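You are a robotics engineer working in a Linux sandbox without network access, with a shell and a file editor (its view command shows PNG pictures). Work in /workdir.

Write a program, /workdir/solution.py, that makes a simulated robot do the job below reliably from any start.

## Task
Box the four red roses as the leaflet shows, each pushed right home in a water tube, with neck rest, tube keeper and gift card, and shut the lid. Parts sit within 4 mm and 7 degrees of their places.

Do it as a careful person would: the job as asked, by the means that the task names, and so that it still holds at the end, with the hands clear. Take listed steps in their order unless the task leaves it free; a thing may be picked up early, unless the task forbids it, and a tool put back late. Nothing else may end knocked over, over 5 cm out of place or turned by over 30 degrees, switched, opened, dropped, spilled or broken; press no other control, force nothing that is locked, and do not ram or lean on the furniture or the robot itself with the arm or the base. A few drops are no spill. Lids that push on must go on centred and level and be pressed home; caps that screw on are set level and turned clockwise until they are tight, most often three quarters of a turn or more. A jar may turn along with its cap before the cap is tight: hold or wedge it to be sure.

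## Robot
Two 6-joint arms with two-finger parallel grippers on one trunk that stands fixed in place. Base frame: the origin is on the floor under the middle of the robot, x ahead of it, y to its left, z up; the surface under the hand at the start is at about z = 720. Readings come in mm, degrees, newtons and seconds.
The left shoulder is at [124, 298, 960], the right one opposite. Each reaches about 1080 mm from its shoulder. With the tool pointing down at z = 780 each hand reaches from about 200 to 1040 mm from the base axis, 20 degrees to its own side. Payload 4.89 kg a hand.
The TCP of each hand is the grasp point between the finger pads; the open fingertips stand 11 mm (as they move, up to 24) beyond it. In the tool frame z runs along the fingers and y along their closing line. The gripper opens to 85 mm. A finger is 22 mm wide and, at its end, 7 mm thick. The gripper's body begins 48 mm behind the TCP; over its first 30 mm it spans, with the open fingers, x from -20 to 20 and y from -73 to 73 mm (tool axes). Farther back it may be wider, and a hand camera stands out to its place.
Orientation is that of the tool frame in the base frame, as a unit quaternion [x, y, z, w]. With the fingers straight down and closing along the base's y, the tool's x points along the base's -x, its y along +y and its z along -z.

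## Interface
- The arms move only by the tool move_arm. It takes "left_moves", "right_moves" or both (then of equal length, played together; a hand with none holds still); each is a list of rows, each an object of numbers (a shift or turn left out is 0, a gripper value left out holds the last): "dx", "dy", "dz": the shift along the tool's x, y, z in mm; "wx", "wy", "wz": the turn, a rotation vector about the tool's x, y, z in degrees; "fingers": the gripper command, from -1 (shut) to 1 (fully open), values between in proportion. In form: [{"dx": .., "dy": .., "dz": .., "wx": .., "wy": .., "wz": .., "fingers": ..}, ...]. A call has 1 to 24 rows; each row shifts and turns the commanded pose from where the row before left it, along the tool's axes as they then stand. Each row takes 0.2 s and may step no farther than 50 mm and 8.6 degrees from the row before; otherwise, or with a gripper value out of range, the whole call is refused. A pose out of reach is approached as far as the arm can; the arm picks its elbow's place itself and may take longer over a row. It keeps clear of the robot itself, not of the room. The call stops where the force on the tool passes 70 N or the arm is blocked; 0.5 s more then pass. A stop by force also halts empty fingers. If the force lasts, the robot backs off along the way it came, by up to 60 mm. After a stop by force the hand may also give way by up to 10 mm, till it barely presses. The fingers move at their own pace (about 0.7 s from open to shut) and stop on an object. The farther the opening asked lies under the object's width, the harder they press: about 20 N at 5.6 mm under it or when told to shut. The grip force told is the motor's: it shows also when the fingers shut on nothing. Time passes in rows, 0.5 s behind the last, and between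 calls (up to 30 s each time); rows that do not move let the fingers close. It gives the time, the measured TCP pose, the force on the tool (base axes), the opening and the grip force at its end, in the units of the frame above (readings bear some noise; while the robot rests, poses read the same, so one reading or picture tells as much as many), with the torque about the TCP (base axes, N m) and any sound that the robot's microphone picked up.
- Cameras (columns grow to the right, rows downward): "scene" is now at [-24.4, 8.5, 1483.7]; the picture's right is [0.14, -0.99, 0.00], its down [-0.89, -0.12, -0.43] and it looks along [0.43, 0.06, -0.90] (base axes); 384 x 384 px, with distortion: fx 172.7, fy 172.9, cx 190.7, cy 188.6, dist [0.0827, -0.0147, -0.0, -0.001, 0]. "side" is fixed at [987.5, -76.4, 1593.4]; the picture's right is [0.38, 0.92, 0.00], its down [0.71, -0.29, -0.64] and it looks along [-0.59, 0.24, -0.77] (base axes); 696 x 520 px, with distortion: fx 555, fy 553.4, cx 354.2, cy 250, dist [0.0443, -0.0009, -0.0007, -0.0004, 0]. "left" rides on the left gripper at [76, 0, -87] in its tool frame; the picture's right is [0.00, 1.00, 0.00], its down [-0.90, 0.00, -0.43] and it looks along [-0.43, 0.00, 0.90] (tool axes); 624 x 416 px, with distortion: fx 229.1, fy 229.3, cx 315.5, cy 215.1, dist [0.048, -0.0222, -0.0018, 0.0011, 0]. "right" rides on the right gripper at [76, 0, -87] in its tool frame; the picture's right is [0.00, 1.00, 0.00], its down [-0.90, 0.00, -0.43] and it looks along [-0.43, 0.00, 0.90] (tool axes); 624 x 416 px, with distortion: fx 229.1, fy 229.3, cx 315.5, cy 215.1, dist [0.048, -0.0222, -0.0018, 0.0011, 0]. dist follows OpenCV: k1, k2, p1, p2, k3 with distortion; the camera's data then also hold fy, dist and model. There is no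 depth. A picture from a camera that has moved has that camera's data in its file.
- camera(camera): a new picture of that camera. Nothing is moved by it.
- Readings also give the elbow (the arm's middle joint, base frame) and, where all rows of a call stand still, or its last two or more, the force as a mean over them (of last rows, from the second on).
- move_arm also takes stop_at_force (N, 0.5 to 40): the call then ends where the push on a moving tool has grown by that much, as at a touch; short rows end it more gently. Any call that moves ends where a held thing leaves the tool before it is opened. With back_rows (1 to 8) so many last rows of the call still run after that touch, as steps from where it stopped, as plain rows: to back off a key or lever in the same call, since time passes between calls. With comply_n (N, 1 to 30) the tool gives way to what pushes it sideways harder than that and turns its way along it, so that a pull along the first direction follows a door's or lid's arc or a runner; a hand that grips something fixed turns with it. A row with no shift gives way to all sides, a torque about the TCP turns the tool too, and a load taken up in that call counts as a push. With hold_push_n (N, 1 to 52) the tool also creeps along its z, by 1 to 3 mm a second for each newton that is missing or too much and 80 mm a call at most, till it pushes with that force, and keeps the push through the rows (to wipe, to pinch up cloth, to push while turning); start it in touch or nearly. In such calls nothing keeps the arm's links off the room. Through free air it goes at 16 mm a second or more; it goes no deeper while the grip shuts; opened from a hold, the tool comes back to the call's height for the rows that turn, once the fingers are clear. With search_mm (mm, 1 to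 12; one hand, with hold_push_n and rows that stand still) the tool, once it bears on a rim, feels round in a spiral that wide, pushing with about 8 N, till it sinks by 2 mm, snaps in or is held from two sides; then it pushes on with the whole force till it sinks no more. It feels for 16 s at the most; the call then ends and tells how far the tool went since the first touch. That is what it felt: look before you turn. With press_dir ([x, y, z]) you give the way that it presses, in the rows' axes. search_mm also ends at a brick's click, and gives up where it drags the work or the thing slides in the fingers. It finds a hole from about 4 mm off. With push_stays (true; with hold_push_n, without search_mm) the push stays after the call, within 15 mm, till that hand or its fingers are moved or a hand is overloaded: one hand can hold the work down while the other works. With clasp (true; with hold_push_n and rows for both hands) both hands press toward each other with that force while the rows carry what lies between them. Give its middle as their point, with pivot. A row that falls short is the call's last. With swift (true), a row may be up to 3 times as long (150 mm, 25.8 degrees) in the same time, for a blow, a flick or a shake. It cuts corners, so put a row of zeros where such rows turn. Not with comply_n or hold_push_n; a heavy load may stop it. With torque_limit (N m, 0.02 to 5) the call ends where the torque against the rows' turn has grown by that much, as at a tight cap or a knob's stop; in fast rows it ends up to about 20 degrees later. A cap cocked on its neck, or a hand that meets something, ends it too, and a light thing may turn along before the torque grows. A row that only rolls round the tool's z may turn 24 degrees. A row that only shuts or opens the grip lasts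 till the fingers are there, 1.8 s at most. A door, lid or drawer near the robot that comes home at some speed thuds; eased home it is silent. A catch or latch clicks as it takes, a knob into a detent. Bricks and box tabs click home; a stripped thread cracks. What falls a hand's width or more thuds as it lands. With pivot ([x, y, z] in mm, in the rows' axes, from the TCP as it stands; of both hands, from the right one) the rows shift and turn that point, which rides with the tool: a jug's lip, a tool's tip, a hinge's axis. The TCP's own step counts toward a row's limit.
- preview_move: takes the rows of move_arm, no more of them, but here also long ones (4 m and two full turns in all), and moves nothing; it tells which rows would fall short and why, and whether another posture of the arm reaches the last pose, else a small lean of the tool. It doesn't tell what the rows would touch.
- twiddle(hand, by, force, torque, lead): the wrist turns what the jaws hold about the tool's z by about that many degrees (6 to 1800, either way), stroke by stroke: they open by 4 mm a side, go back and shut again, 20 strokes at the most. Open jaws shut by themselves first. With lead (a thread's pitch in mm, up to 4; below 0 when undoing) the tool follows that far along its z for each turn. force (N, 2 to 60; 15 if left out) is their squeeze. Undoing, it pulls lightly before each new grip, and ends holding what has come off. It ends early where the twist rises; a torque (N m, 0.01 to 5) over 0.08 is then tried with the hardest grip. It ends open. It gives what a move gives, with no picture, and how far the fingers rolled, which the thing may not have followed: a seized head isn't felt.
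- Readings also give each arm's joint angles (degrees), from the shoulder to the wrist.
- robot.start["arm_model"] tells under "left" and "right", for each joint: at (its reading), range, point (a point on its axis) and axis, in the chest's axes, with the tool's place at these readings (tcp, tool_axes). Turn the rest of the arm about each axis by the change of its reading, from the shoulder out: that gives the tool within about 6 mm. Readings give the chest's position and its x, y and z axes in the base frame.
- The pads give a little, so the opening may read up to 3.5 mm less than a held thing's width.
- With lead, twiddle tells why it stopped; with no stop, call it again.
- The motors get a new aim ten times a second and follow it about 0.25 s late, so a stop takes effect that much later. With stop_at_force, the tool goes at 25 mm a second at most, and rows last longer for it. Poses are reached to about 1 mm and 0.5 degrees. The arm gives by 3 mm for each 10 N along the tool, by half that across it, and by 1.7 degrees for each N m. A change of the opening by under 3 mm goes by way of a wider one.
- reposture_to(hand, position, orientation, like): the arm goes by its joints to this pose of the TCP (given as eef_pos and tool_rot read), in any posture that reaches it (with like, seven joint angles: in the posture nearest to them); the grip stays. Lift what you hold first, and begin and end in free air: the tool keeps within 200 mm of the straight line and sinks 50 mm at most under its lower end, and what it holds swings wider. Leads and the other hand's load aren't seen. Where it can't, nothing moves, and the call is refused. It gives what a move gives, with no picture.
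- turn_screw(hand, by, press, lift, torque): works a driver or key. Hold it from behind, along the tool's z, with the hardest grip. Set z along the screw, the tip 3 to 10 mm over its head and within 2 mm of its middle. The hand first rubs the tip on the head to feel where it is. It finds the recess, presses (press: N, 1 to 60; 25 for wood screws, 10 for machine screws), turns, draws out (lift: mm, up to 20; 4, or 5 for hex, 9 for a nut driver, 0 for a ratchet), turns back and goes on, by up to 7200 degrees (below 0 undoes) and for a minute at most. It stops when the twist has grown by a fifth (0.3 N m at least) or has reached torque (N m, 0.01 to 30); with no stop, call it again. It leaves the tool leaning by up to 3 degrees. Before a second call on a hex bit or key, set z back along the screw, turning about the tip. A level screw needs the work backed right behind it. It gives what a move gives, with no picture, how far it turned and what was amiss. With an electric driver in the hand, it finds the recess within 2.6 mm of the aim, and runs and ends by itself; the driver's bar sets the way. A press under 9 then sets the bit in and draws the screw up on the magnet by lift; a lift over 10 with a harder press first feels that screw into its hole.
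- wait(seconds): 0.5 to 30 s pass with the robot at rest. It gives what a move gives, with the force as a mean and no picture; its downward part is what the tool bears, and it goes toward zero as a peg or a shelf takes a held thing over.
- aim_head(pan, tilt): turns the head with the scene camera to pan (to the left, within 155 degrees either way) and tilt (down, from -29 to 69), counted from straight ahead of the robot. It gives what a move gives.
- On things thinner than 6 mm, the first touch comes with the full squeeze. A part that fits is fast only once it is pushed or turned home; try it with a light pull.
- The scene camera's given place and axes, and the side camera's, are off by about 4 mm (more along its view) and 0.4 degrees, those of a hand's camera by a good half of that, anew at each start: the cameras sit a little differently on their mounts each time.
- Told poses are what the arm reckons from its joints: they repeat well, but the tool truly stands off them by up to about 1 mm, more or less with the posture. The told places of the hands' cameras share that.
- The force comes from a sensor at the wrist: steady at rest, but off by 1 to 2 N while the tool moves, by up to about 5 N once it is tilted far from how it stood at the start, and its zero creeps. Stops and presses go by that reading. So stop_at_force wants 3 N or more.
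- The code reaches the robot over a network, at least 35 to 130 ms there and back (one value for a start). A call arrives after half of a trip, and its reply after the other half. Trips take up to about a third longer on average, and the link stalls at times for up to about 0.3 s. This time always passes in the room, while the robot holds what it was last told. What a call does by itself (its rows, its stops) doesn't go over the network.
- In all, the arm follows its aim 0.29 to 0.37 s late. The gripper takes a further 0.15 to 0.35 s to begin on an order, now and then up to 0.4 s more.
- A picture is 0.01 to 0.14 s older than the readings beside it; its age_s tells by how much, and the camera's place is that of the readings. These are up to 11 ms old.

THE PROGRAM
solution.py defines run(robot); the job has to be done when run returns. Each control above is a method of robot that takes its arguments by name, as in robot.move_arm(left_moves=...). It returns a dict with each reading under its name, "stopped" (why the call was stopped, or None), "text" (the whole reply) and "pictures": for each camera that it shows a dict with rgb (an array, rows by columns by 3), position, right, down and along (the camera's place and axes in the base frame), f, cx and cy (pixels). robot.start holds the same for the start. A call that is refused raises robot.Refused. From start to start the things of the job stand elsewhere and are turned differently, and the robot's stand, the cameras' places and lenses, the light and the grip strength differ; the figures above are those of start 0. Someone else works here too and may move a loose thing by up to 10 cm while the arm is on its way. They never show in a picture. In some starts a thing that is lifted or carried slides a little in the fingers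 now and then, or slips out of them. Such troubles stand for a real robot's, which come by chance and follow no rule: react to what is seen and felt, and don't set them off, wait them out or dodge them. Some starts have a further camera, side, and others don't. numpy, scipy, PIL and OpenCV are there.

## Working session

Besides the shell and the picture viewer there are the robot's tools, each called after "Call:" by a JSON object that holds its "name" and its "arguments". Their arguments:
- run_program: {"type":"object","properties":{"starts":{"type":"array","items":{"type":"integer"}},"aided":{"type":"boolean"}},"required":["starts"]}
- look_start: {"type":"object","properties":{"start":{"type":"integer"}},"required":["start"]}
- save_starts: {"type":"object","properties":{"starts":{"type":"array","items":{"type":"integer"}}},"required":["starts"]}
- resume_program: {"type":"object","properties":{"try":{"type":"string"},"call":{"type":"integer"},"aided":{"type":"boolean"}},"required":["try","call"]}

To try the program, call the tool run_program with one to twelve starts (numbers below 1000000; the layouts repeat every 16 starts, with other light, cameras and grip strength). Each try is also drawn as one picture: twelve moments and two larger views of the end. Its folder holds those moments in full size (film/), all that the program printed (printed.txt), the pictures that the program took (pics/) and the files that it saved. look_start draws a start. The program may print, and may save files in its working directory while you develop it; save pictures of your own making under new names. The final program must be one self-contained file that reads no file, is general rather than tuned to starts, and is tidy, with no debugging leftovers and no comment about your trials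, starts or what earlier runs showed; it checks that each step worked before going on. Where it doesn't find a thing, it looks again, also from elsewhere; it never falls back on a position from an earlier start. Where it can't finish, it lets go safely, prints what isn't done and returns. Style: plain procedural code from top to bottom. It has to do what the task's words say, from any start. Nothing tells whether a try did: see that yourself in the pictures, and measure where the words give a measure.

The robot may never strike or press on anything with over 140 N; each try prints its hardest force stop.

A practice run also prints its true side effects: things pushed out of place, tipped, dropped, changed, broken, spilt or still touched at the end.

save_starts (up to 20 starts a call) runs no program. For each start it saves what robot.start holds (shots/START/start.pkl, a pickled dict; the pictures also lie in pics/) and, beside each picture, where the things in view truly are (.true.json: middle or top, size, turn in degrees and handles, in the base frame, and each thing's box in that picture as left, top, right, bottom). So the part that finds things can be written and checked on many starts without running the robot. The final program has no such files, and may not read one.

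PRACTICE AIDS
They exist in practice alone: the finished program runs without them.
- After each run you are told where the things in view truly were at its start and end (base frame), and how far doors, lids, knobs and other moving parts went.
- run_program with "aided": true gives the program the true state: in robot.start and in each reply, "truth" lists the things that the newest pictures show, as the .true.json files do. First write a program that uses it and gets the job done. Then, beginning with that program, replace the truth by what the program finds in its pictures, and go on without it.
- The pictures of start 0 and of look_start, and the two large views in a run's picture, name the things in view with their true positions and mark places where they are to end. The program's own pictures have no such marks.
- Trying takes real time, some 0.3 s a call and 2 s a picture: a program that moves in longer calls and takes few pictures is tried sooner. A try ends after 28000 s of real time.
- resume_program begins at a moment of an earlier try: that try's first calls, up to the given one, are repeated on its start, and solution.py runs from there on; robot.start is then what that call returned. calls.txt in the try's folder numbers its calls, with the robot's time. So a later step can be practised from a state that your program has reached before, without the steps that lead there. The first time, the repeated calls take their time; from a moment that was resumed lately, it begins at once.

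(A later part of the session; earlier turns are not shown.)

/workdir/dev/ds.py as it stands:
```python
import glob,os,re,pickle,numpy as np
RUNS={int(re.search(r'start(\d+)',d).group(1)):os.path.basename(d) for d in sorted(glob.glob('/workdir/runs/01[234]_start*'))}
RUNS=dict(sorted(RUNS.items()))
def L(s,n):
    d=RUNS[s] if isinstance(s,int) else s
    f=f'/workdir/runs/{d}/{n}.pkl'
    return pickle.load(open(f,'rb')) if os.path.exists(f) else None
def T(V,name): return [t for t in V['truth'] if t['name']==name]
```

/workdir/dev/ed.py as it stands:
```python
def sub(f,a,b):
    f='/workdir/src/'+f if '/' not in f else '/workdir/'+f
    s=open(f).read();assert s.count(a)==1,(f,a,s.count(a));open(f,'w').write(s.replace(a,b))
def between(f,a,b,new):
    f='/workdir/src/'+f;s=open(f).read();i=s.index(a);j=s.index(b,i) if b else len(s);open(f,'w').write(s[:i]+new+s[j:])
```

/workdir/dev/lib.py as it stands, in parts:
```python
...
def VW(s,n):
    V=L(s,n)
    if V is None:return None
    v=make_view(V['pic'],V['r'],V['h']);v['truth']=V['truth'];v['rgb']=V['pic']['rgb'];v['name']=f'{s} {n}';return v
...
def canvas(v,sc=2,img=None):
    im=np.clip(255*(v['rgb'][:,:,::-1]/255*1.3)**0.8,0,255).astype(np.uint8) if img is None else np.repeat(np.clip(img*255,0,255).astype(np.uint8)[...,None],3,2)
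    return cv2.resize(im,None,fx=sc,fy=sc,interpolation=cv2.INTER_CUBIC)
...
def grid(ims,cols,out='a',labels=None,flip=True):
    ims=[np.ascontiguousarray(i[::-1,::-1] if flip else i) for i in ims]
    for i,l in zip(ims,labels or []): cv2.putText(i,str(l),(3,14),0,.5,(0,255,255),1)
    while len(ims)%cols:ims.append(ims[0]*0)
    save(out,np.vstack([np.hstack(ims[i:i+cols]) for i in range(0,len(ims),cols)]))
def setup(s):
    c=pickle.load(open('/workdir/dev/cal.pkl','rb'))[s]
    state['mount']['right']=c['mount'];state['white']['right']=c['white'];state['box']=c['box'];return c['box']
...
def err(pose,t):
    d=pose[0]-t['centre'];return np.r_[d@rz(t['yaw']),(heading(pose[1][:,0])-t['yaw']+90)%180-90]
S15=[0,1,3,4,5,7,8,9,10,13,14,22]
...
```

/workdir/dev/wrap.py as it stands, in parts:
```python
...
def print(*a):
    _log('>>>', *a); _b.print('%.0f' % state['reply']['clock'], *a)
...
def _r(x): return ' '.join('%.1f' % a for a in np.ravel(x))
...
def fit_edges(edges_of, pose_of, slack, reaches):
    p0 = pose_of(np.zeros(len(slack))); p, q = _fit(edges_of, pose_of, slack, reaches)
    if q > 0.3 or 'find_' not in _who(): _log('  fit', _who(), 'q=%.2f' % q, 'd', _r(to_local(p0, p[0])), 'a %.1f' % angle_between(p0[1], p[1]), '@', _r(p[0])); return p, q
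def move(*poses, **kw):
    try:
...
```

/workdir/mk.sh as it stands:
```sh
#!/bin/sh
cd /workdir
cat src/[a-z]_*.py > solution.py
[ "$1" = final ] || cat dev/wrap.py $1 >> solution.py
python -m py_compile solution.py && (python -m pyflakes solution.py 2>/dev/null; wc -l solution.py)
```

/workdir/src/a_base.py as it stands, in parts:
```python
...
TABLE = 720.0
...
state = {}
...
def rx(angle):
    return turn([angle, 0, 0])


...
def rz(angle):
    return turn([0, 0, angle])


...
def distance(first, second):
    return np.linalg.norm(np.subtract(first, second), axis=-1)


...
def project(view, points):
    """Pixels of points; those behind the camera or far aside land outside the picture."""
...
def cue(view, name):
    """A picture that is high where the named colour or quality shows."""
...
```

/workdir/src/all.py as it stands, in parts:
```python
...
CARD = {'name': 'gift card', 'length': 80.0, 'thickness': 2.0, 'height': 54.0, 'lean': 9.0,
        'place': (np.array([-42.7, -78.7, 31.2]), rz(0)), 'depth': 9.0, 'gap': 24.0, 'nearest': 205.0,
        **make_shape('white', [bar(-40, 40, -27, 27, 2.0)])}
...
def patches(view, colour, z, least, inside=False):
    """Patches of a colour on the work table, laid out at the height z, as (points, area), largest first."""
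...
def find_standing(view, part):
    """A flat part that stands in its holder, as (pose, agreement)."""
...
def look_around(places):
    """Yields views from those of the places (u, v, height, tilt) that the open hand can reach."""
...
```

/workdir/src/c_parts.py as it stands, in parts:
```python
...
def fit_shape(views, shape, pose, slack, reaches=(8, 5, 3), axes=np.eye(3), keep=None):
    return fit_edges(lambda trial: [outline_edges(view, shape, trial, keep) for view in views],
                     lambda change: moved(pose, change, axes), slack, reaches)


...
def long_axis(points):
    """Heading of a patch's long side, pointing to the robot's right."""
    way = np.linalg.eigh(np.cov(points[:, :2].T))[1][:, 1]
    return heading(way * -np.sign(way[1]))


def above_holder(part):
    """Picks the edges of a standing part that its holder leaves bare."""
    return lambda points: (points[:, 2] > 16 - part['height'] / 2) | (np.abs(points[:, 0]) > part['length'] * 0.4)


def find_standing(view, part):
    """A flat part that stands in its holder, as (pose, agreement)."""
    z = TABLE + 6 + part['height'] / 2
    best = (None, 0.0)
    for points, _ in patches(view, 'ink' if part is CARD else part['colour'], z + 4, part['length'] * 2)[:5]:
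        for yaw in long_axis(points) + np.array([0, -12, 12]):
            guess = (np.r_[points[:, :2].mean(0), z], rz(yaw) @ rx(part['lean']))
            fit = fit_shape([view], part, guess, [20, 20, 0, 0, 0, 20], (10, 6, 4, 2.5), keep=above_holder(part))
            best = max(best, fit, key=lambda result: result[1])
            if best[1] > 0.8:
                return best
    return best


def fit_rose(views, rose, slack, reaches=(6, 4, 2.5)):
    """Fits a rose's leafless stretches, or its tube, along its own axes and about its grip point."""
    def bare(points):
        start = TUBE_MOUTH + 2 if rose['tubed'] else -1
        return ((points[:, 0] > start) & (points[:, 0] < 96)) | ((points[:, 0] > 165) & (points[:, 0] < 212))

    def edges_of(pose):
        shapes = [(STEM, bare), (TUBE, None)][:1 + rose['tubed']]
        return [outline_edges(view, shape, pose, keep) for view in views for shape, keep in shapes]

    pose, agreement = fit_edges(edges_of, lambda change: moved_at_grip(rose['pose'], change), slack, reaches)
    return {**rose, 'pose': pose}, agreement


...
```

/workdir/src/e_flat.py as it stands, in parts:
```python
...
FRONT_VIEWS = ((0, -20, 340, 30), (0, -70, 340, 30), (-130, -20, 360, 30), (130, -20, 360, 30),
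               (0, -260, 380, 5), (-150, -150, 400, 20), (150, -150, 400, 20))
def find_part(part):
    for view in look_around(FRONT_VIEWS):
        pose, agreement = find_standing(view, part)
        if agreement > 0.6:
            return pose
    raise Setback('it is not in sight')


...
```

```bash
cd /workdir && cat src/f_rose.py src/h_run.py; cat dev/lib.py; cat dev/ed.py
```

```text
# ---------------------------------------------------------------- roses

ROSE_VIEWS = ((290, -90, 420, 17), (290, -170, 420, 10), (130, -90, 420, 20), (400, -60, 420, 15),
              (-100, -100, 420, 15), (250, -260, 420, 5))
TUBE_VIEWS = ((-230, -50, 330, 15), (-150, -20, 340, 30), (-230, -160, 360, 15), (-320, -60, 340, 15),
              (-200, 20, 380, 5), (-100, -200, 380, 10))


def find_tube(count):
    """Of the count tubes that are left, the one nearest to the robot, with a view of it."""
    best = ([], None)
    for view in look_around(TUBE_VIEWS):
        best = max(best, (find_tubes(view), view), key=lambda found: len(found[0]))
        if len(best[0]) >= count:
            break
    if not best[0]:
        raise Setback('no water tube is in sight')
    return min(best[0], key=lambda tube: tube[0][0]), best[1]


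def find_rose(length, count):
    """Of the count roses that are left, one of this length: one that has fallen, else the farthest from the box."""
    roses = []
    for view in look_around(ROSE_VIEWS):
        roses = max(roses, find_roses(view), key=lambda found: (any(rose['length'] == length for rose in found), len(found)))
        if len(roses) >= count and any(rose['length'] == length for rose in roses):
            break
    before, state['tips'] = state['tips'], [rose['pose'][0] for rose in roses]
    roses = [rose for rose in roses if rose['length'] == length]
    if not roses:
        raise Setback('no such rose is in sight')
    return max(roses, key=lambda rose: (rose['tubed'], all(distance(rose['pose'][0], tip) > 8 for tip in before),
                                        to_local(state['box'], rose['pose'][0])[0]))


def grip_point(pose):
    return to_world(pose, (GRIP_AT, 0, 0))


def way_off_box(pose):
    """How far to its left (below 0: right) a lying rose has to go for the hand to clear the box."""
    asides = np.arange(-62.0, 63)
    points = to_world(upright(pose), [[(GRIP_AT + x, y, 0) for x in (0, 40, 80)] for y in asides])
    blocked = asides[(np.abs(to_local(state['box'], points)[..., :2]) < BOX_OUTER).all(-1).any(-1)]
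    nearest = min(blocked, key=abs, default=62)
    return -np.sign(nearest) * (62 - abs(nearest))


def stem_tool(pose, roll):
    """The tool's pose for taking a lying stem: leaning towards the head, so that the camera sees the cut end."""
    axes = upright(pose)[1] @ rx(roll) @ ry(30) @ DOWN
    return grip_point(pose) - 21 * axes[:, 2], axes


def measure_rose(rose, roll):
    """Looks at a rose from close above and from beside, for its line, its height and its cut end."""
    tool = stem_tool(rose['pose'], roll)
    side = -tool[1][:, 1] * (np.sign(roll) or 1)
    views = [look_from(shifted(tool, 60 * side - 100 * tool[1][:, 2]))]
    move(shifted(tool, -60 * tool[1][:, 2]))
    views.append(look())
    rose, _ = fit_rose(views[1:], rose, [4 * rose['tubed'], 5, 0, 0, 0, 3], (8, 5, 3))
    rose, agreement = fit_rose(views, rose, [4 * rose['tubed'], 5, 8, 0, 3, 3], (10, 6, 4, 2.5))
    flat = lying_rose(rose['pose'][0], heading(rose['pose'][1][:, 0]), rose['length'])
    rose['flat'] = not rose['tubed'] and grip_point(rose['pose'])[2] < grip_point(flat)[2] + 3
    if rose['flat']:
        rose, _ = fit_rose(views[1:], {**rose, 'pose': flat}, [0, 2, 0, 0, 0, 1], (3, 2))
    end = 0 if rose['tubed'] else lying_cut_end(views[1], rose['pose'])
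    if agreement < 0.5 or abs(end) > 25:
        raise Setback('it has moved')
    return {**rose, 'pose': shifted(rose['pose'], end * rose['pose'][1][:, 0])}


def take_rose(rose):
    """Grips a rose between its cut end and its leaves; one that lies against the box is first drawn aside."""
    set_gap(16)
    for last in (False, False, True):
        aside = way_off_box(rose['pose'])
        roll = 0.0 if abs(aside) < 8 else -0.9 * (aside - 5 * np.sign(aside))
        rose = measure_rose(rose, roll)
        tool = stem_tool(rose['pose'], roll)
        move(shifted(tool, -40 * tool[1][:, 2]))
        move(shifted(tool, -8 * tool[1][:, 2]), step=15, touch=6)
        settle(shifted(tool, -8 * tool[1][:, 2]))
        move(shifted(tool, 4 * tool[1][:, 2] * rose['flat']), step=2, touch=3.5)
        if to_local(tool, hand_pose()[0])[2] < -5:
            raise Setback('the fingers met something')
        settle((hand_pose()[0] + 0.5 * UP, tool[1]))
        grip(2 * STEM_RADIUS, rose['pose'])
        if roll == 0 or last:
            break
        start, shift = hand_pose(), aside * upright(rose['pose'])[1][:, 1]
        move(shifted(start, 2 * UP), shifted(start, shift + 2 * UP), shifted(start, shift), step=8)
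        set_gap(16)
        back_away(60)
        rose['pose'] = shifted(rose['pose'], shift)
    # The pads bring the stem into their middle.
    tip, axes = state['held']['right']['grasp']
    stem = unit(axes[:, 0] * (1, 0, 1))
    state['held']['right']['grasp'] = tip * (1, 0, 1), np.c_[stem, (0, 1, 0), np.cross(stem, (0, 1, 0))]
    carry(shifted(hand_pose(), 30 * UP), step=10)
    carry(shifted(hand_pose(), 35 * UP + 20 * rose['pose'][1][:, 0]))
    if not rose['tubed']:
        end = held_cut_end(look(), held_pose())
        if abs(end) > 6:
            raise Setback('it has slid in the fingers')
        state['held']['right']['grasp'] = compose(state['held']['right']['grasp'], (np.array([end, 0, 0]), np.eye(3)))
    point = grip_point(held_pose())
    carry(rose_at(np.r_[point[:2], TABLE + 180], heading(held_pose()[1][:, 0]), 4),
          rose_at((max(point[0], 330), point[1], TABLE + 230), 0, 40), rose_at(waypoint(), 0, 50))
    return rose


def rose_at(point, yaw, rise, roll=0.0):
    """The tool's pose that has the held rose's grip point there, its head towards yaw and raised by rise."""
    axes = rz(yaw) @ ry(-rise) @ rx(roll)
    return holding_at((point - GRIP_AT * axes[:, 0], axes))


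def waypoint():
    """A point before the open lid, where a held rose has room to swing."""
    return np.array([max(state['box'][0][0] - 40, 390), state['box'][0][1] - 20, TABLE + 230])


def push_into_tube(tube, tube_view):
    """Stands the held rose over a tube, pushes it in until it snaps home, and lifts both out."""
    def above(mouth, height, aside=(0, 0)):
        return rose_at(mouth + rz(yaw) @ (*aside, GRIP_AT + height), yaw, 90)

    def check_grip(view):
        if abs(held_cut_end(view, held_pose())) > 1.6:
            raise Setback('it has slid in the fingers')

    mouth = np.r_[tube[0][:2], RACKED_MOUTH]
    for yaw in (30, 45, 60, 75, 90):
        way = [rose_at(waypoint() + (0, 60, 0), yaw, 80), above(mouth, 44)]
        if reachable(*way, above(mouth, -80)):
            break
    else:
        raise Setback('the tube is out of reach')
    carry(*way)
    move(above(mouth, 14))
    view = look()
    check_grip(view)
    tube, _ = fit_shape([view, tube_view], TUBE, tube, [5, 5, 8, 0, 0, 0], (12, 8, 5, 3), keep=tube_top)
    mouth = to_world(tube, (TUBE_MOUTH, 0, 0))
    mouth[2] = min(RACKED_MOUTH, LOOSE_MOUTH, key=lambda z: abs(z - mouth[2]))
    tube, agreement = fit_shape([view], TUBE, standing_tube(mouth), [5, 5, 0, 0, 0, 0], keep=tube_top)
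    if agreement < 0.3:
        raise Setback('the tube has moved')
    mouth = to_world(tube, (TUBE_MOUTH, 0, 0))
    state['snapped'] = False
    for aside in ((0, 0), (2.5, 0), (-2.5, 0), (0, 2.5), (0, -2.5)):
        move(above(mouth, 10, aside))
        settle(above(mouth, 10, aside))
        if move(above(mouth, -12, aside), step=4, touch=4):
            break
        move(above(mouth, 14, aside), step=10)
        check_grip(look())
    else:
        raise Setback('the stem does not go into the tube')
    for _ in range(2):
        if move(above(mouth, -56), step=5, touch=4):
            break
    for force in (10, 14):
        if not state['snapped']:
            move(above(mouth, -72), step=2, touch=force)
    move(above(mouth, -20), step=10)
    move(above(mouth, 44), step=20)
    if not state['snapped']:
        raise Setback('the stem did not snap home')
    move(way[0], rose_at(waypoint(), 0, 50))
    del state['held']['right']['trail'][-len(way):]


def lane_pose(lane):
    return compose(state['box'], (np.array([-164.5, LANES[lane], 30.5]), np.eye(3)))


def tube_offset(lane, view):
    """How far (u, v) the tube in a lane lies off its place; infinite where there is none."""
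    place = lane_pose(lane)
    pose, agreement = fit_shape([view], TUBE, place, [5, 3, 0, 0, 0, 2], axes=place[1])
    return to_local(place, to_world(pose, (26, 0, 0)))[:2] - (26, 0) if agreement > 0.4 else np.full(2, np.inf)


def lay_rose(lane):
    """Lays the held rose in its lane, going by how its tube now sits in the hand."""
    def above(height):
        return rose_at(grip_point(lane_pose(lane)) + height * UP, yaw, 0, (20, 0, 0, -12)[lane])

    yaw = heading(state['box'][1][:, 0])
    carry(rose_at((state['box'][0][0] - 10, grip_point(lane_pose(lane))[1], TABLE + 200), yaw, 35), above(100))
    for _ in range(4):
        view = hover_over_box(lambda: above(50))
        pose = held_pose()
        seen, agreement = fit_edges(lambda trial: [outline_edges(view, TUBE, trial, None)],
                                    lambda change: moved_at_grip(pose, change), [5, 1, 2, 0, 6, 1], (12, 8, 5, 3))
        if agreement < 0.45:
            raise Setback('its tube is not on it')
        along = to_local(pose, grip_point(seen))[0] - GRIP_AT
        droop = np.degrees(np.arcsin(-(seen[1][:, 0] @ pose[1][:, 2])))
        held = state['held']['right']
        held['grasp'] = moved_at_grip(held['grasp'], np.array([along, 0, 0, 0, droop * (abs(droop) > 2.5), 0]))
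        move(above(35), step=10)
        settle(above(35))
        move(above(-4), step=4, touch=3.5)
        if hand_pose()[0][2] > above(7)[0][2]:
            continue
        laid = hand_pose()
        set_gap(13)
        back_away(30)
        move(shifted(hand_pose(), (-10, 0, 70)), step=15)
        if (np.abs(tube_offset(lane, look())) < (4.5, 6)).all():
            return
        move(shifted(laid, -30 * laid[1][:, 2]), step=15)
        move(laid, step=5, touch=4)
        grip(2 * STEM_RADIUS, hand_pose())
        state['held']['right'] = held
    raise Setback('it does not settle in its lane')


def box_rose(lane):
    left = len(LANES) - lane
    rose = find_rose(ROSE_LENGTHS[lane], left)
    tube = None if rose['tubed'] else find_tube(left)
    take_rose(rose)
    if tube:
        push_into_tube(*tube)
    lay_rose(lane)


# ---------------------------------------------------------------- lid

def at_lid_tab(angle, gap):
    """The tool's pose that has the lid's tab between the open fingers, with the lid open by that angle."""
    edge = np.array([0, BOX_OUTER[1], BOX_RIM]) + rx(-angle) @ (0, -185, 0)
    fingers = rx(-np.clip(angle, 58, 100))
    return compose(state['box'], (edge + fingers @ (0, 11 - FINGERTIP, gap / 2), fingers @ rx(-90)))


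def shut_lid():
    """Leads the lid down by its tab, which rests on the lower finger."""
    view = inspect(KEEPER['place'][0][0])
    if not all((np.abs(tube_offset(lane, view)) < 5).all() for lane in range(len(LANES))):
        raise Setback('a tube is out of its place')
    tool = at_lid_tab(111, 14)
    set_gap(30)
    move(raised(hand_pose(), TABLE + 330), (state['box'][0] + 340 * UP, DOWN), (state['box'][0] + 340 * UP, tool[1]),
         shifted(tool, -70 * tool[1][:, 2]), shifted(tool, -40 * tool[1][:, 2]))
    box_stays(look())
    if not move(at_lid_tab(111, 14), step=8, touch=4):
        raise Setback('the fingers met something')
    set_gap(14)
    move(*(at_lid_tab(angle, 14) for angle in (100, 90, 75)), step=10, touch=6)
    play([{**row, 'fingers': 36 / 42.5 - 1} for row in rows_along([at_lid_tab(65, 36)], 'right', 10, 8)], 'right')
    move(*(at_lid_tab(angle, 36) for angle in (55, 45, 35, 25, 15)), step=8, touch=6)
    move(*(at_lid_tab(angle, 36) for angle in (8, 3, 0, -3)), step=1.5, touch=6)
    clear = shifted(hand_pose(), -12 * state['box'][1][:, 1])
    move(clear, shifted(clear, 90 * UP), step=10)
    shut = compose(state['box'], (np.array([0, -92.5, 65.5]), np.eye(3)))
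    tab, agreement = fit_shape([look()], LID_TAB, shut, [3, 0, 10, 0, 0, 0], (10, 6, 3), shut[1])
    if agreement < 0.35 or tab[0][2] > shut[0][2] + 8:
        raise Setback('the lid is not shut')


# ---------------------------------------------------------------- the job

def let_go():
    """Puts back what the hands hold and lifts them clear."""
    for hand in ('right', 'left'):
        try:
            if hand in state['held']:
                put_back(hand)
            move(raised(hand_pose(hand), TABLE + 200), step=25, hand=hand)
        except (Setback, state['robot'].Refused) as trouble:
            print(f'The {hand} hand could not be cleared: {trouble}.')


def clear_hands():
    for hand in ('left', 'right'):
        set_gap(85, hand)
        move(raised((hand_pose(hand)[0], DOWN), TABLE + 380), hand=hand)
    move((np.array([500.0, 330, 1350]), DOWN), (np.array([350.0, 245, 1440]), DOWN), hand='left')


def attempt(name, step, *arguments):
    """Does a step, beginning it again after a setback; returns whether it got done."""
    for _ in range(8):
        try:
            if state['box_moved']:
                find_box()
            step(*arguments)
            return True
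        except (Setback, state['robot'].Refused) as trouble:
            print(f'{name}: {trouble}.')
            let_go()
    return False


def run(robot):
    state.update(robot=robot, reply=robot.start, mount={}, white={}, held={}, tips=[],
                 calibrated=False, box_moved=False, snapped=False)
    steps = [('clearing the view', clear_hands), ('finding the box', find_box),
             ('gift card', box_part, CARD), ('neck rest', box_part, NECK_REST)]
    steps += [(f'rose {lane + 1}', box_rose, lane) for lane in range(len(LANES))]
    steps += [('tube keeper', box_part, KEEPER), ('lid', shut_lid)]
    while steps and attempt(*steps[0]):
        steps.pop(0)
    let_go()
    print('Not done: ' + ', '.join(step[0] for step in steps) if steps else 'The roses are boxed and the lid is shut.')
import sys,glob,time
from ds import *
_src=''.join(open(f).read() for f in sorted(glob.glob('/workdir/src/[a-z]_*.py')))
exec(compile(_src,'/workdir/src/all.py','exec'),globals());open('/workdir/src/all.py','w').write(_src)
np.set_printoptions(precision=2,suppress=True,linewidth=170)
def VW(s,n):
    V=L(s,n)
    if V is None:return None
    v=make_view(V['pic'],V['r'],V['h']);v['truth']=V['truth'];v['rgb']=V['pic']['rgb'];v['name']=f'{s} {n}';return v
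def R1(x): return " ".join("%.1f"%a for a in np.ravel(x))
def save(n,im): cv2.imwrite('/workdir/pics/'+n+'.png',im)
def canvas(v,sc=2,img=None):
    im=np.clip(255*(v['rgb'][:,:,::-1]/255*1.3)**0.8,0,255).astype(np.uint8) if img is None else np.repeat(np.clip(img*255,0,255).astype(np.uint8)[...,None],3,2)
    return cv2.resize(im,None,fx=sc,fy=sc,interpolation=cv2.INTER_CUBIC)
def dots(im,px,col=(0,255,0),sc=2,r=1):
    for p in np.reshape(px,(-1,2)):
        if np.abs(p).max()<3000: cv2.circle(im,tuple(np.round(((p+.5)*sc-.5)*16).astype(int).tolist()),int(r*16),col,-1,cv2.LINE_AA,4)
    return im
def grid(ims,cols,out='a',labels=None,flip=True):
    ims=[np.ascontiguousarray(i[::-1,::-1] if flip else i) for i in ims]
    for i,l in zip(ims,labels or []): cv2.putText(i,str(l),(3,14),0,.5,(0,255,255),1)
    while len(ims)%cols:ims.append(ims[0]*0)
    save(out,np.vstack([np.hstack(ims[i:i+cols]) for i in range(0,len(ims),cols)]))
def setup(s):
    c=pickle.load(open('/workdir/dev/cal.pkl','rb'))[s]
    state['mount']['right']=c['mount'];state['white']['right']=c['white'];state['box']=c['box'];return c['box']
state.update(mount={},white={})
def tpose(t): return np.array(t['centre']),rz(t['yaw'])
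def err(pose,t):
    d=pose[0]-t['centre'];return np.r_[d@rz(t['yaw']),(heading(pose[1][:,0])-t['yaw']+90)%180-90]
S15=[0,1,3,4,5,7,8,9,10,13,14,22]
def show(v,shape,pose,keep=None,sc=2,im=None):
    im=canvas(v,sc) if im is None else im;e=outline_edges(v,shape,pose,keep);W=to_world(pose,e[3]);f,px,_=find_edges(v,e[1],W,e[4]@pose[1].T,e[5]@pose[1].T,4);f&=in_sight(v,W)
    dots(im,project(v,W),(255,0,255),sc,.8);dots(im,px[f],(255,255,0),sc,.8);return im
def ortho(v,pose,xr,yr,sc=5,ax=(0,2),off=0,gain=1.3):
    xs=np.arange(xr[0],xr[1],1/sc);ys=np.arange(yr[1],yr[0],-1/sc);P=np.full((len(ys),len(xs),3),float(off));P[...,ax[0]]=xs[None];P[...,ax[1]]=ys[:,None]
    uv=project(v,to_world(pose,P)).astype(np.float32);im=cv2.remap(np.clip(255*(v['rgb'][:,:,::-1]/255*gain)**0.8,0,255).astype(np.uint8),uv[...,0],uv[...,1],cv2.INTER_CUBIC);ov=im.copy()
    for x in range(int(np.ceil(xr[0]/10))*10,int(xr[1]),10): X=int((x-xr[0])*sc);cv2.line(ov,(X,0),(X,9999),(255,200,0),1);cv2.putText(im,str(x),(X-10,12),0,0.4,(0,255,255),1)
    for y in range(int(np.ceil(yr[0]/10))*10,int(yr[1]),10): Y=int((yr[1]-y)*sc);cv2.line(ov,(0,Y),(9999,Y),(255,200,0),1);cv2.putText(im,str(y),(0,Y+4),0,0.4,(0,255,255),1)
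    return cv2.addWeighted(im,.7,ov,.3,0)
def V(run,n):
    d=pickle.load(open(f'/workdir/runs/{run}/v{n:03d}.pkl','rb'));d['pic']['rgb']=cv2.imdecode(d['pic']['rgb'],1)
    state.update(d['state']);state['reply']=d['r'];v=make_view(d['pic'],d['r'],d['h']);v['truth']=d['truth'];v['rgb']=d['pic']['rgb'];v['name']=f'{run} {n}';return v
def LOGS(run): return pickle.load(open(f'/workdir/runs/{run}/log.pkl','rb'))
def sheet(run,ns,cols=3,sc=1): grid([canvas(V(run,n),sc) for n in ns],cols,labels=ns)
def sub(f,a,b):
    f='/workdir/src/'+f if '/' not in f else '/workdir/'+f
    s=open(f).read();assert s.count(a)==1,(f,a,s.count(a));open(f,'w').write(s.replace(a,b))
def between(f,a,b,new):
    f='/workdir/src/'+f;s=open(f).read();i=s.index(a);j=s.index(b,i) if b else len(s);open(f,'w').write(s[:i]+new+s[j:])
```

```bash
cd /workdir/dev && python - <<'E'
from ed import *
sub('dev/wrap.py',"'@', _r(p[0])); return p, q","'@', _r(p[0]))\n    return p, q")
E
cat ds.py; ls; ls ../runs | tail -20; ls ../runs/015_start10 | head -30
```

```text
import glob,os,re,pickle,numpy as np
RUNS={int(re.search(r'start(\d+)',d).group(1)):os.path.basename(d) for d in sorted(glob.glob('/workdir/runs/01[234]_start*'))}
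RUNS=dict(sorted(RUNS.items()))
def L(s,n):
    d=RUNS[s] if isinstance(s,int) else s
    f=f'/workdir/runs/{d}/{n}.pkl'
    return pickle.load(open(f,'rb')) if os.path.exists(f) else None
def T(V,name): return [t for t in V['truth'] if t['name']==name]
A.txt
B.txt
base.py
cal.pkl
ds.py
e1.py
e1.txt
e10.py
e11.py
e12.py
e13.py
e14.py
e15.py
e16.py
e2.py
e3.py
e4.py
e5.py
e6.py
e7.py
e8.py
e9.py
ed.py
fit1.py
geo.py
lib.py
mont.py
o1.py
slides.py
t1.py
t2.py
t3.py
wrap.py
x5_1.npy
x5_2.npy
x6.pkl
x7.pkl
x8.pkl
014_start4
014_start5
014_start7
014_start9
015_start0
015_start1
015_start10
015_start13
015_start14
015_start22
015_start3
015_start4
015_start5
015_start7
015_start8
015_start9
016_start0
016_start2
017_start2
018_start2
calA.pkl
calB.pkl
calC.pkl
calD.pkl
calls.txt
film
film.png
front.pkl
log.pkl
out.txt
pics
printed.txt
rack.pkl
roses.pkl
solution.py
sv_c.pkl
```

```bash
cd /workdir/dev && cat > e17.py <<'E'
from lib import *
ims=[];lab=[]
for s in S15:
    v=VW(f'015_start{s}','front')
    state['mount'].clear()
    setup(s) 
    v=VW(f'015_start{s}','front')
    t=[x for x in v['truth'] if 'card' in x['name'] and 'holder' not in x['name']]
    t=t[0]
    z=TABLE+6+27+4
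    ps=patches(v,'ink',z,100)
    pw=patches(v,'white',z,100)
    t0=time.time();pose,q=find_standing(v,CARD)
    print(s,'q %.2f'%q,err(pose,t) if pose else None,'ink',[(int(a),int(distance(p.mean(0)[:2],t['centre'][:2]))) for p,a in ps[:7]],'white',[(int(a),int(distance(p.mean(0)[:2],t['centre'][:2]))) for p,a in pw[:5]],'%.1fs'%(time.time()-t0))
    c=project(v,np.array(t['centre'])).astype(int)
    def crop(im):
        im=cv2.copyMakeBorder(im,60,60,60,60,0);return cv2.resize(im[c[1]+20:c[1]+100,c[0]+10:c[0]+110],None,fx=2,fy=2,interpolation=cv2.INTER_NEAREST)
    ims+= [crop(canvas(v,1)),crop(canvas(v,1,cue(v,'white'))),crop(canvas(v,1,cue(v,'ink')))];lab+=[s,'','']
grid(ims,6,labels=lab)
E
python e17.py
```

```text
0 q 0.99 [ 0.39  1.39  0.   -0.05] ink [(20522, 334), (11991, 411), (2972, 481), (1121, 445), (718, 1)] white [(26694, 439), (19392, 333), (9979, 538), (3453, 1), (2739, 479)] 1.7s
1 q 0.88 [0.64 0.25 0.   0.32] ink [(23729, 401), (13789, 322), (883, 1)] white [(12651, 322), (10907, 308), (10332, 510), (2247, 266), (1673, 7)] 1.0s
3 q 0.89 [ 0.52  0.5   0.   -0.04] ink [(15248, 414), (5085, 453), (466, 0), (422, 334), (249, 527), (211, 301), (162, 256)] white [(10679, 524), (2520, 260), (2254, 444), (1969, 5), (1308, 326)] 1.0s
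4 q 0.99 [ 0.44  0.44  0.   -0.07] ink [(972, 315), (782, 3), (775, 400), (158, 366), (128, 552), (127, 310)] white [(11268, 339), (9101, 567), (3394, 2), (2196, 316), (2075, 499)] 0.6s
5 q 0.99 [0.2  0.74 0.   0.47] ink [(28522, 464), (2032, 345), (585, 1), (404, 257), (142, 305), (126, 591), (118, 181)] white [(14458, 323), (10596, 575), (3725, 486), (2766, 1), (2326, 296)] 1.0s
7 q 0.97 [-0.64  0.79  0.    0.12] ink [(1766, 462), (893, 207), (496, 1)] white [(13192, 324), (7256, 509), (2499, 1), (2369, 275)] 1.0s
8 q 0.99 [ 1.01 -0.93  0.    0.38] ink [(697, 2)] white [(12189, 370), (8250, 561), (5439, 479), (3308, 3), (2129, 323)] 0.1s
9 q 0.92 [ 0.84 -1.07  0.   -0.01] ink [(585, 0)] white [(13601, 501), (10242, 363), (8989, 551), (2553, 5), (2134, 317)] 0.1s
10 q 0.60 [-2.    6.53  0.   -1.81] ink [(15109, 361), (2736, 64), (1838, 347), (1385, 52), (819, 1), (726, 345), (560, 268)] white [(11325, 403), (10978, 590), (2272, 378), (2217, 532), (840, 409)] 1.7s
13 q 0.40 [-420.37 -147.88    0.    -68.18] ink [(19984, 272), (13788, 448), (1514, 474), (1064, 483), (1009, 505), (935, 352), (570, 2)] white [(19024, 273), (17825, 352), (9488, 556), (3779, 310), (2583, 3)] 1.8s
14 q 0.94 [-0.1  -1.08  0.    0.15] ink [(800, 259), (554, 2), (454, 291), (405, 119), (195, 132), (185, 140), (178, 239)] white [(12967, 539), (2798, 3), (2546, 268), (2369, 307), (1393, 428)] 0.5s
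22 q 0.51 [-357.56  176.86    0.    -82.13] ink [(5258, 333), (2200, 340), (1884, 385), (1700, 395), (756, 352), (562, 0), (484, 364)] white [(17940, 373), (13947, 299), (8098, 442), (2735, 250), (2540, 4)] 1.9s
```

View /workdir/pics/a.png

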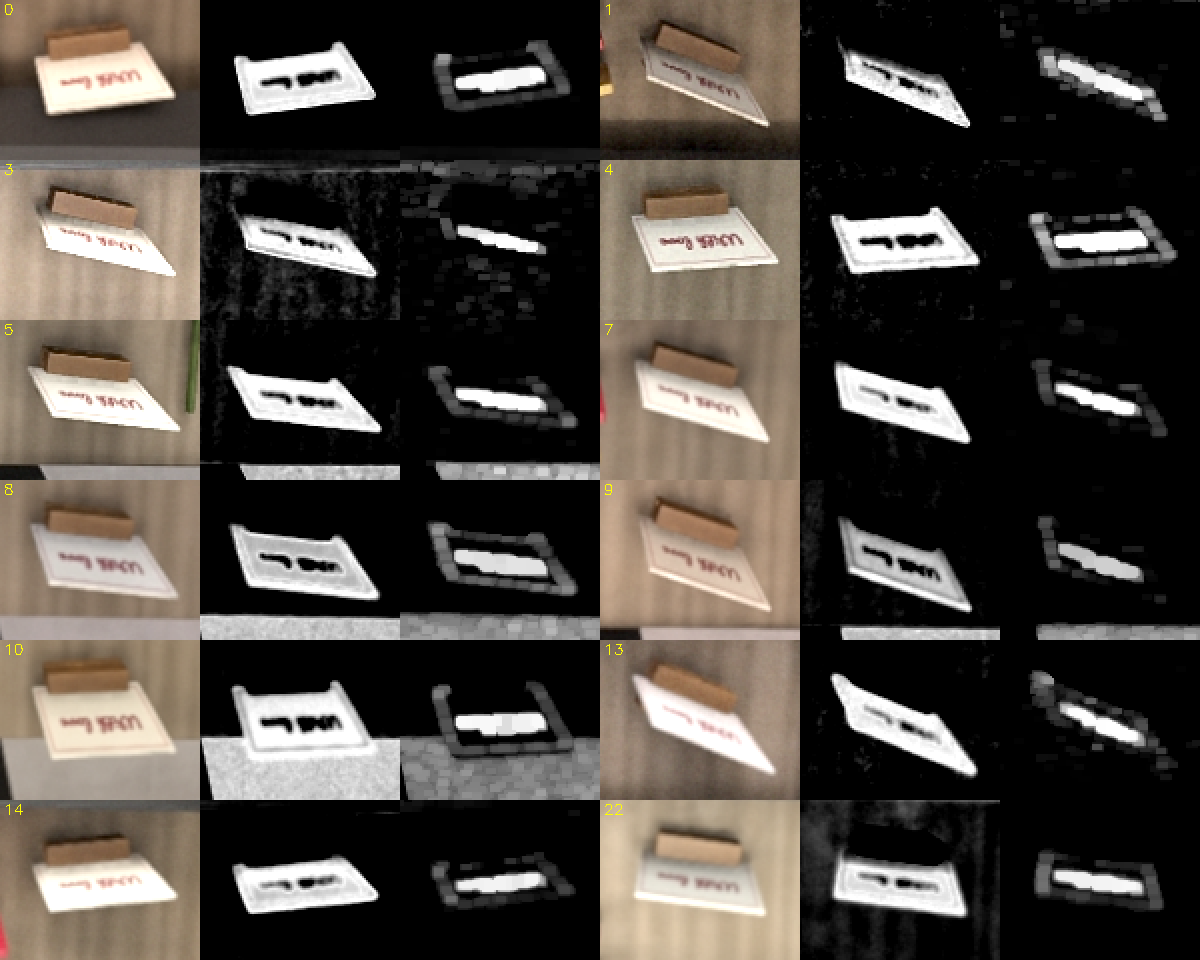

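```bash
cd /workdir/dev && python - <<'E'
from ed import *
between('c_parts.py','def find_standing','def fit_rose','''def patch_length(points):
    return np.ptp(points @ rz(long_axis(points))[:, 0])


def find_standing(view, part):
    """A flat part that stands in its holder, as (pose, agreement). The card is known by its print."""
    z = TABLE + 6 + part['height'] / 2
    if part is CARD:
        found = [points for points, area in patches(view, 'ink', z + 2, 250) if 40 < patch_length(points) < 70]
        slack, reaches = [6, 6, 0, 0, 0, 10], (6, 4, 2.5)
    else:
        found = [points for points, _ in patches(view, part['colour'], z + 4, 300)]
        slack, reaches = [20, 20, 0, 0, 0, 20], (10, 6, 4, 2.5)
    best = (None, 0.0)
    for points in found[:6]:
        for yaw in long_axis(points) + np.array([0, -12, 12]):
            guess = (np.r_[points[:, :2].mean(0), z], rz(yaw) @ rx(part['lean']))
            best = max(best, fit_shape([view], part, guess, slack, reaches, keep=above_holder(part)),
                       key=lambda result: result[1])
            if best[1] > 0.8:
                return best
    return best


''')
E
cat > e17.py <<'E'
from lib import *
for s in S15:
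  for n in ('front','roses','rack'):
    state['mount'].clear(); setup(s) 
    v=VW(f'015_start{s}',n)
    t=[x for x in VW(f'015_start{s}','front')['truth'] if 'card' in x['name'] and 'holder' not in x['name']][0]
    ps=patches(v,'ink',TABLE+35,250)
    t0=time.time();pose,q=find_standing(v,CARD)
    print(s,n,'q %.2f'%q,err(pose,t) if pose else None,'ink',[(int(a),int(patch_length(p)),int(distance(p.mean(0)[:2],t['centre'][:2]))) for p,a in ps if a<2000],'%.1fs'%(time.time()-t0))
E
python e17.py
```

```text
0 front q 0.99 [ 0.4   1.38  0.   -0.06] ink [(1136, 44, 447), (727, 61, 2)] 0.4s
0 roses q 0.99 [-0.06  0.17  0.    0.72] ink [(447, 56, 0)] 0.1s
0 rack q 0.95 [ 0.96  1.03  0.   -0.65] ink [(696, 67, 4), (424, 38, 307)] 0.1s
1 front q 0.00 None ink [(895, 77, 0)] 0.0s
1 roses q 0.00 None ink [(905, 75, 5)] 0.0s
1 rack q 0.00 None ink [] 0.0s
3 front q 0.89 [ 0.52  0.5   0.   -0.05] ink [(472, 60, 1), (427, 38, 335), (252, 27, 529)] 0.1s
3 roses q 0.81 [-0.72  1.22  0.    0.31] ink [(752, 49, 304), (553, 57, 92), (461, 59, 0), (256, 32, 267)] 0.5s
3 rack q 0.34 [-484.42  191.48    0.     54.38] ink [(1275, 63, 519), (834, 67, 321), (299, 24, 661)] 0.5s
4 front q 0.99 [ 0.45  0.44  0.   -0.07] ink [(985, 60, 316), (792, 68, 4), (785, 38, 402)] 0.3s
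4 roses q 0.99 [-1.05 -0.43  0.    0.06] ink [(985, 43, 357), (921, 41, 481), (431, 59, 1), (291, 26, 388), (288, 26, 383), (252, 25, 364)] 0.8s
4 rack q 0.92 [ 1.28  1.39  0.   -0.72] ink [(556, 51, 1), (534, 37, 557), (285, 21, 680), (257, 29, 583)] 0.1s
5 front q 0.99 [0.21 0.73 0.   0.46] ink [(592, 60, 2), (410, 33, 258)] 0.1s
5 roses q 0.99 [ 0.22 -1.21  0.    0.93] ink [(1459, 70, 381), (1410, 89, 75), (1162, 67, 470), (467, 59, 2)] 0.3s
5 rack q 0.43 [ 18.37 278.4    0.     9.51] ink [(815, 39, 321), (626, 54, 316), (423, 45, 273), (364, 28, 713), (259, 37, 9)] 0.5s
7 front q 0.97 [-0.64  0.79  0.    0.12] ink [(1790, 58, 464), (905, 52, 208), (503, 56, 0)] 0.5s
7 roses q 0.99 [-0.12 -0.11  0.    0.14] ink [(513, 58, 1)] 0.1s
7 rack q 0.00 None ink [] 0.0s
8 front q 0.99 [ 1.02 -0.94  0.    0.37] ink [(706, 62, 3)] 0.1s
8 roses q 0.99 [-0.43 -2.61  0.    0.35] ink [(518, 59, 3)] 0.1s
8 rack q 0.94 [ 1.14 -1.51  0.   -2.6 ] ink [(380, 46, 3), (293, 24, 573)] 0.1s
9 front q 0.92 [ 0.84 -1.07  0.   -0.01] ink [(593, 58, 2)] 0.1s
9 roses q 0.93 [-0.57 -1.41  0.   -0.11] ink [(611, 60, 2), (544, 56, 201)] 0.1s
9 rack q 0.98 [ 0.78 -0.53  0.   -0.3 ] ink [(375, 59, 1)] 0.1s
10 front q 0.60 [-1.91  6.35  0.   -1.95] ink [(1862, 70, 349), (1403, 55, 53), (830, 61, 3), (736, 49, 348), (567, 31, 270), (301, 27, 91)] 0.8s
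10 roses q 0.00 None ink [(375, 26, 406), (260, 25, 382)] 0.0s
10 rack q 0.00 None ink [(935, 34, 419)] 0.0s
13 front q 0.99 [ 0.45 -0.83  0.    0.3 ] ink [(1535, 47, 476), (1079, 44, 484), (1023, 39, 508), (947, 37, 354), (578, 60, 4)] 0.5s
13 roses q 0.99 [-0.56 -1.54  0.    0.32] ink [(683, 60, 3)] 0.1s
13 rack q 0.00 None ink [] 0.0s
14 front q 0.94 [-0.09 -1.09  0.    0.14] ink [(811, 48, 260), (561, 60, 3), (459, 32, 293), (410, 27, 120)] 0.3s
14 roses q 0.88 [-1.35 -2.05  0.    0.53] ink [(1594, 155, 195), (384, 55, 2)] 0.1s
14 rack q 0.94 [ 2.33 -2.26  0.   -0.9 ] ink [(1105, 95, 100), (623, 66, 6)] 0.1s
22 front q 0.92 [ 0.36 -0.85  0.    0.64] ink [(1909, 59, 387), (1723, 58, 397), (766, 40, 354), (570, 59, 1), (490, 34, 366), (372, 32, 379), (351, 27, 329), (330, 24, 409)] 0.7s
22 roses q 0.81 [-1.36 -0.6   0.    0.58] ink [(823, 41, 495), (630, 42, 455), (533, 31, 533), (496, 58, 1), (427, 28, 480), (341, 30, 482), (315, 27, 462), (314, 26, 433)] 0.6s
22 rack q 0.85 [-0.66 -0.07  0.    0.34] ink [(1857, 57, 492), (694, 45, 385), (441, 58, 2), (287, 26, 344)] 0.5s
```

```bash
cd /workdir/dev && python - <<'E'
from ed import *
sub('c_parts.py','< patch_length(points) < 70','< patch_length(points) < 85')
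sub('e_flat.py','''    for view in look_around(FRONT_VIEWS):
        pose, agreement = find_standing(view, part)
        if agreement > 0.6:
            return pose
''','''    pose, agreement = None, 0.0
    for count, view in enumerate(look_around(FRONT_VIEWS)):
        pose, agreement = max((pose, agreement), find_standing(view, part), key=lambda result: result[1])
        if agreement > max(0.75 - 0.1 * count, 0.55):
            return pose
''')
E
cd .. && ./mk.sh
```

```text
1273 solution.py
```

Call:
{"name": "run_program", "arguments": {"starts": [2], "aided": true}}

```text
start 2: the program ran to its end; ended at 598 s after 396 calls; force stops 0; side effects: none; picture: runs/019_start2/film.png
truly, at the start (base frame, mm): long rose box middle [528.0, 11.0, 752.0], turned -88.0 degrees; neck rest middle [324.0, 166.0, 745.0], turned -101.0 degrees; tube keeper middle [359.0, 159.0, 753.0], turned -101.0 degrees; gift card middle [318.0, -49.0, 753.0], turned -96.0 degrees; water tube middle [443.0, 270.0, 766.0], turned -98.0 degrees; water tube middle [488.0, 264.0, 766.0], turned -98.0 degrees; water tube middle [534.0, 257.0, 766.0], turned -98.0 degrees; water tube middle [580.0, 251.0, 766.0], turned -98.0 degrees; long red rose middle [482.0, -214.0, 733.0], turned 0.0 degrees; short red rose middle [447.0, -257.0, 734.0], turned 0.0 degrees; long red rose middle [482.0, -300.0, 733.0], turned 0.0 degrees; short red rose middle [446.0, -343.0, 734.0], turned 0.0 degrees; tube rack middle [511.0, 260.0, 738.0], turned -98.0 degrees; rose box lid middle [646.0, 15.0, 863.0], turned to 112.0 degrees (shut 0.0, open 112.0); rose box leaflet middle [793.0, -121.0, 853.0], turned -92.0 degrees; slotted block middle [341.0, 163.0, 729.0],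 turned -101.0 degrees
truly, at the end (base frame, mm): long rose box middle [527.0, 11.0, 752.0], turned -88.0 degrees; neck rest middle [527.0, -1.0, 743.0], turned -179.0 degrees; tube keeper middle [523.0, 156.0, 751.0], turned -179.0 degrees; gift card middle [447.0, 52.0, 751.0], turned -88.0 degrees; water tube middle [575.0, 150.0, 750.0], turned -178.0 degrees; water tube middle [539.0, 149.0, 752.0], turned -178.0 degrees; water tube middle [506.0, 149.0, 750.0], turned -179.0 degrees; water tube middle [472.0, 147.0, 752.0], turned -178.0 degrees; long red rose middle [475.0, 6.0, 750.0], turned 178.0 degrees; short red rose middle [508.0, 43.0, 750.0], turned 4.0 degrees; long red rose middle [543.0, 9.0, 750.0], turned 81.0 degrees; short red rose middle [578.0, 45.0, 750.0], turned 2.0 degrees; rose box lid middle [526.0, 11.0, 786.0], turned to -0.0 degrees (shut 0.0, open 112.0); card holder middle [321.0, -50.0, 728.0], turned -96.0 degrees; slotted block middle [341.0, 163.0, 729.0], turned -101.0 degrees; tube rack middle [512.0, 261.0, 738.0], turned -98.0 degrees
truly, parts that move: rose box lid turns from 0 (shut) to 112 (open) degrees: 112 at the start, -0 to 112 on the way, -0 at the end
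598 The roses are boxed and the lid is shut.
```

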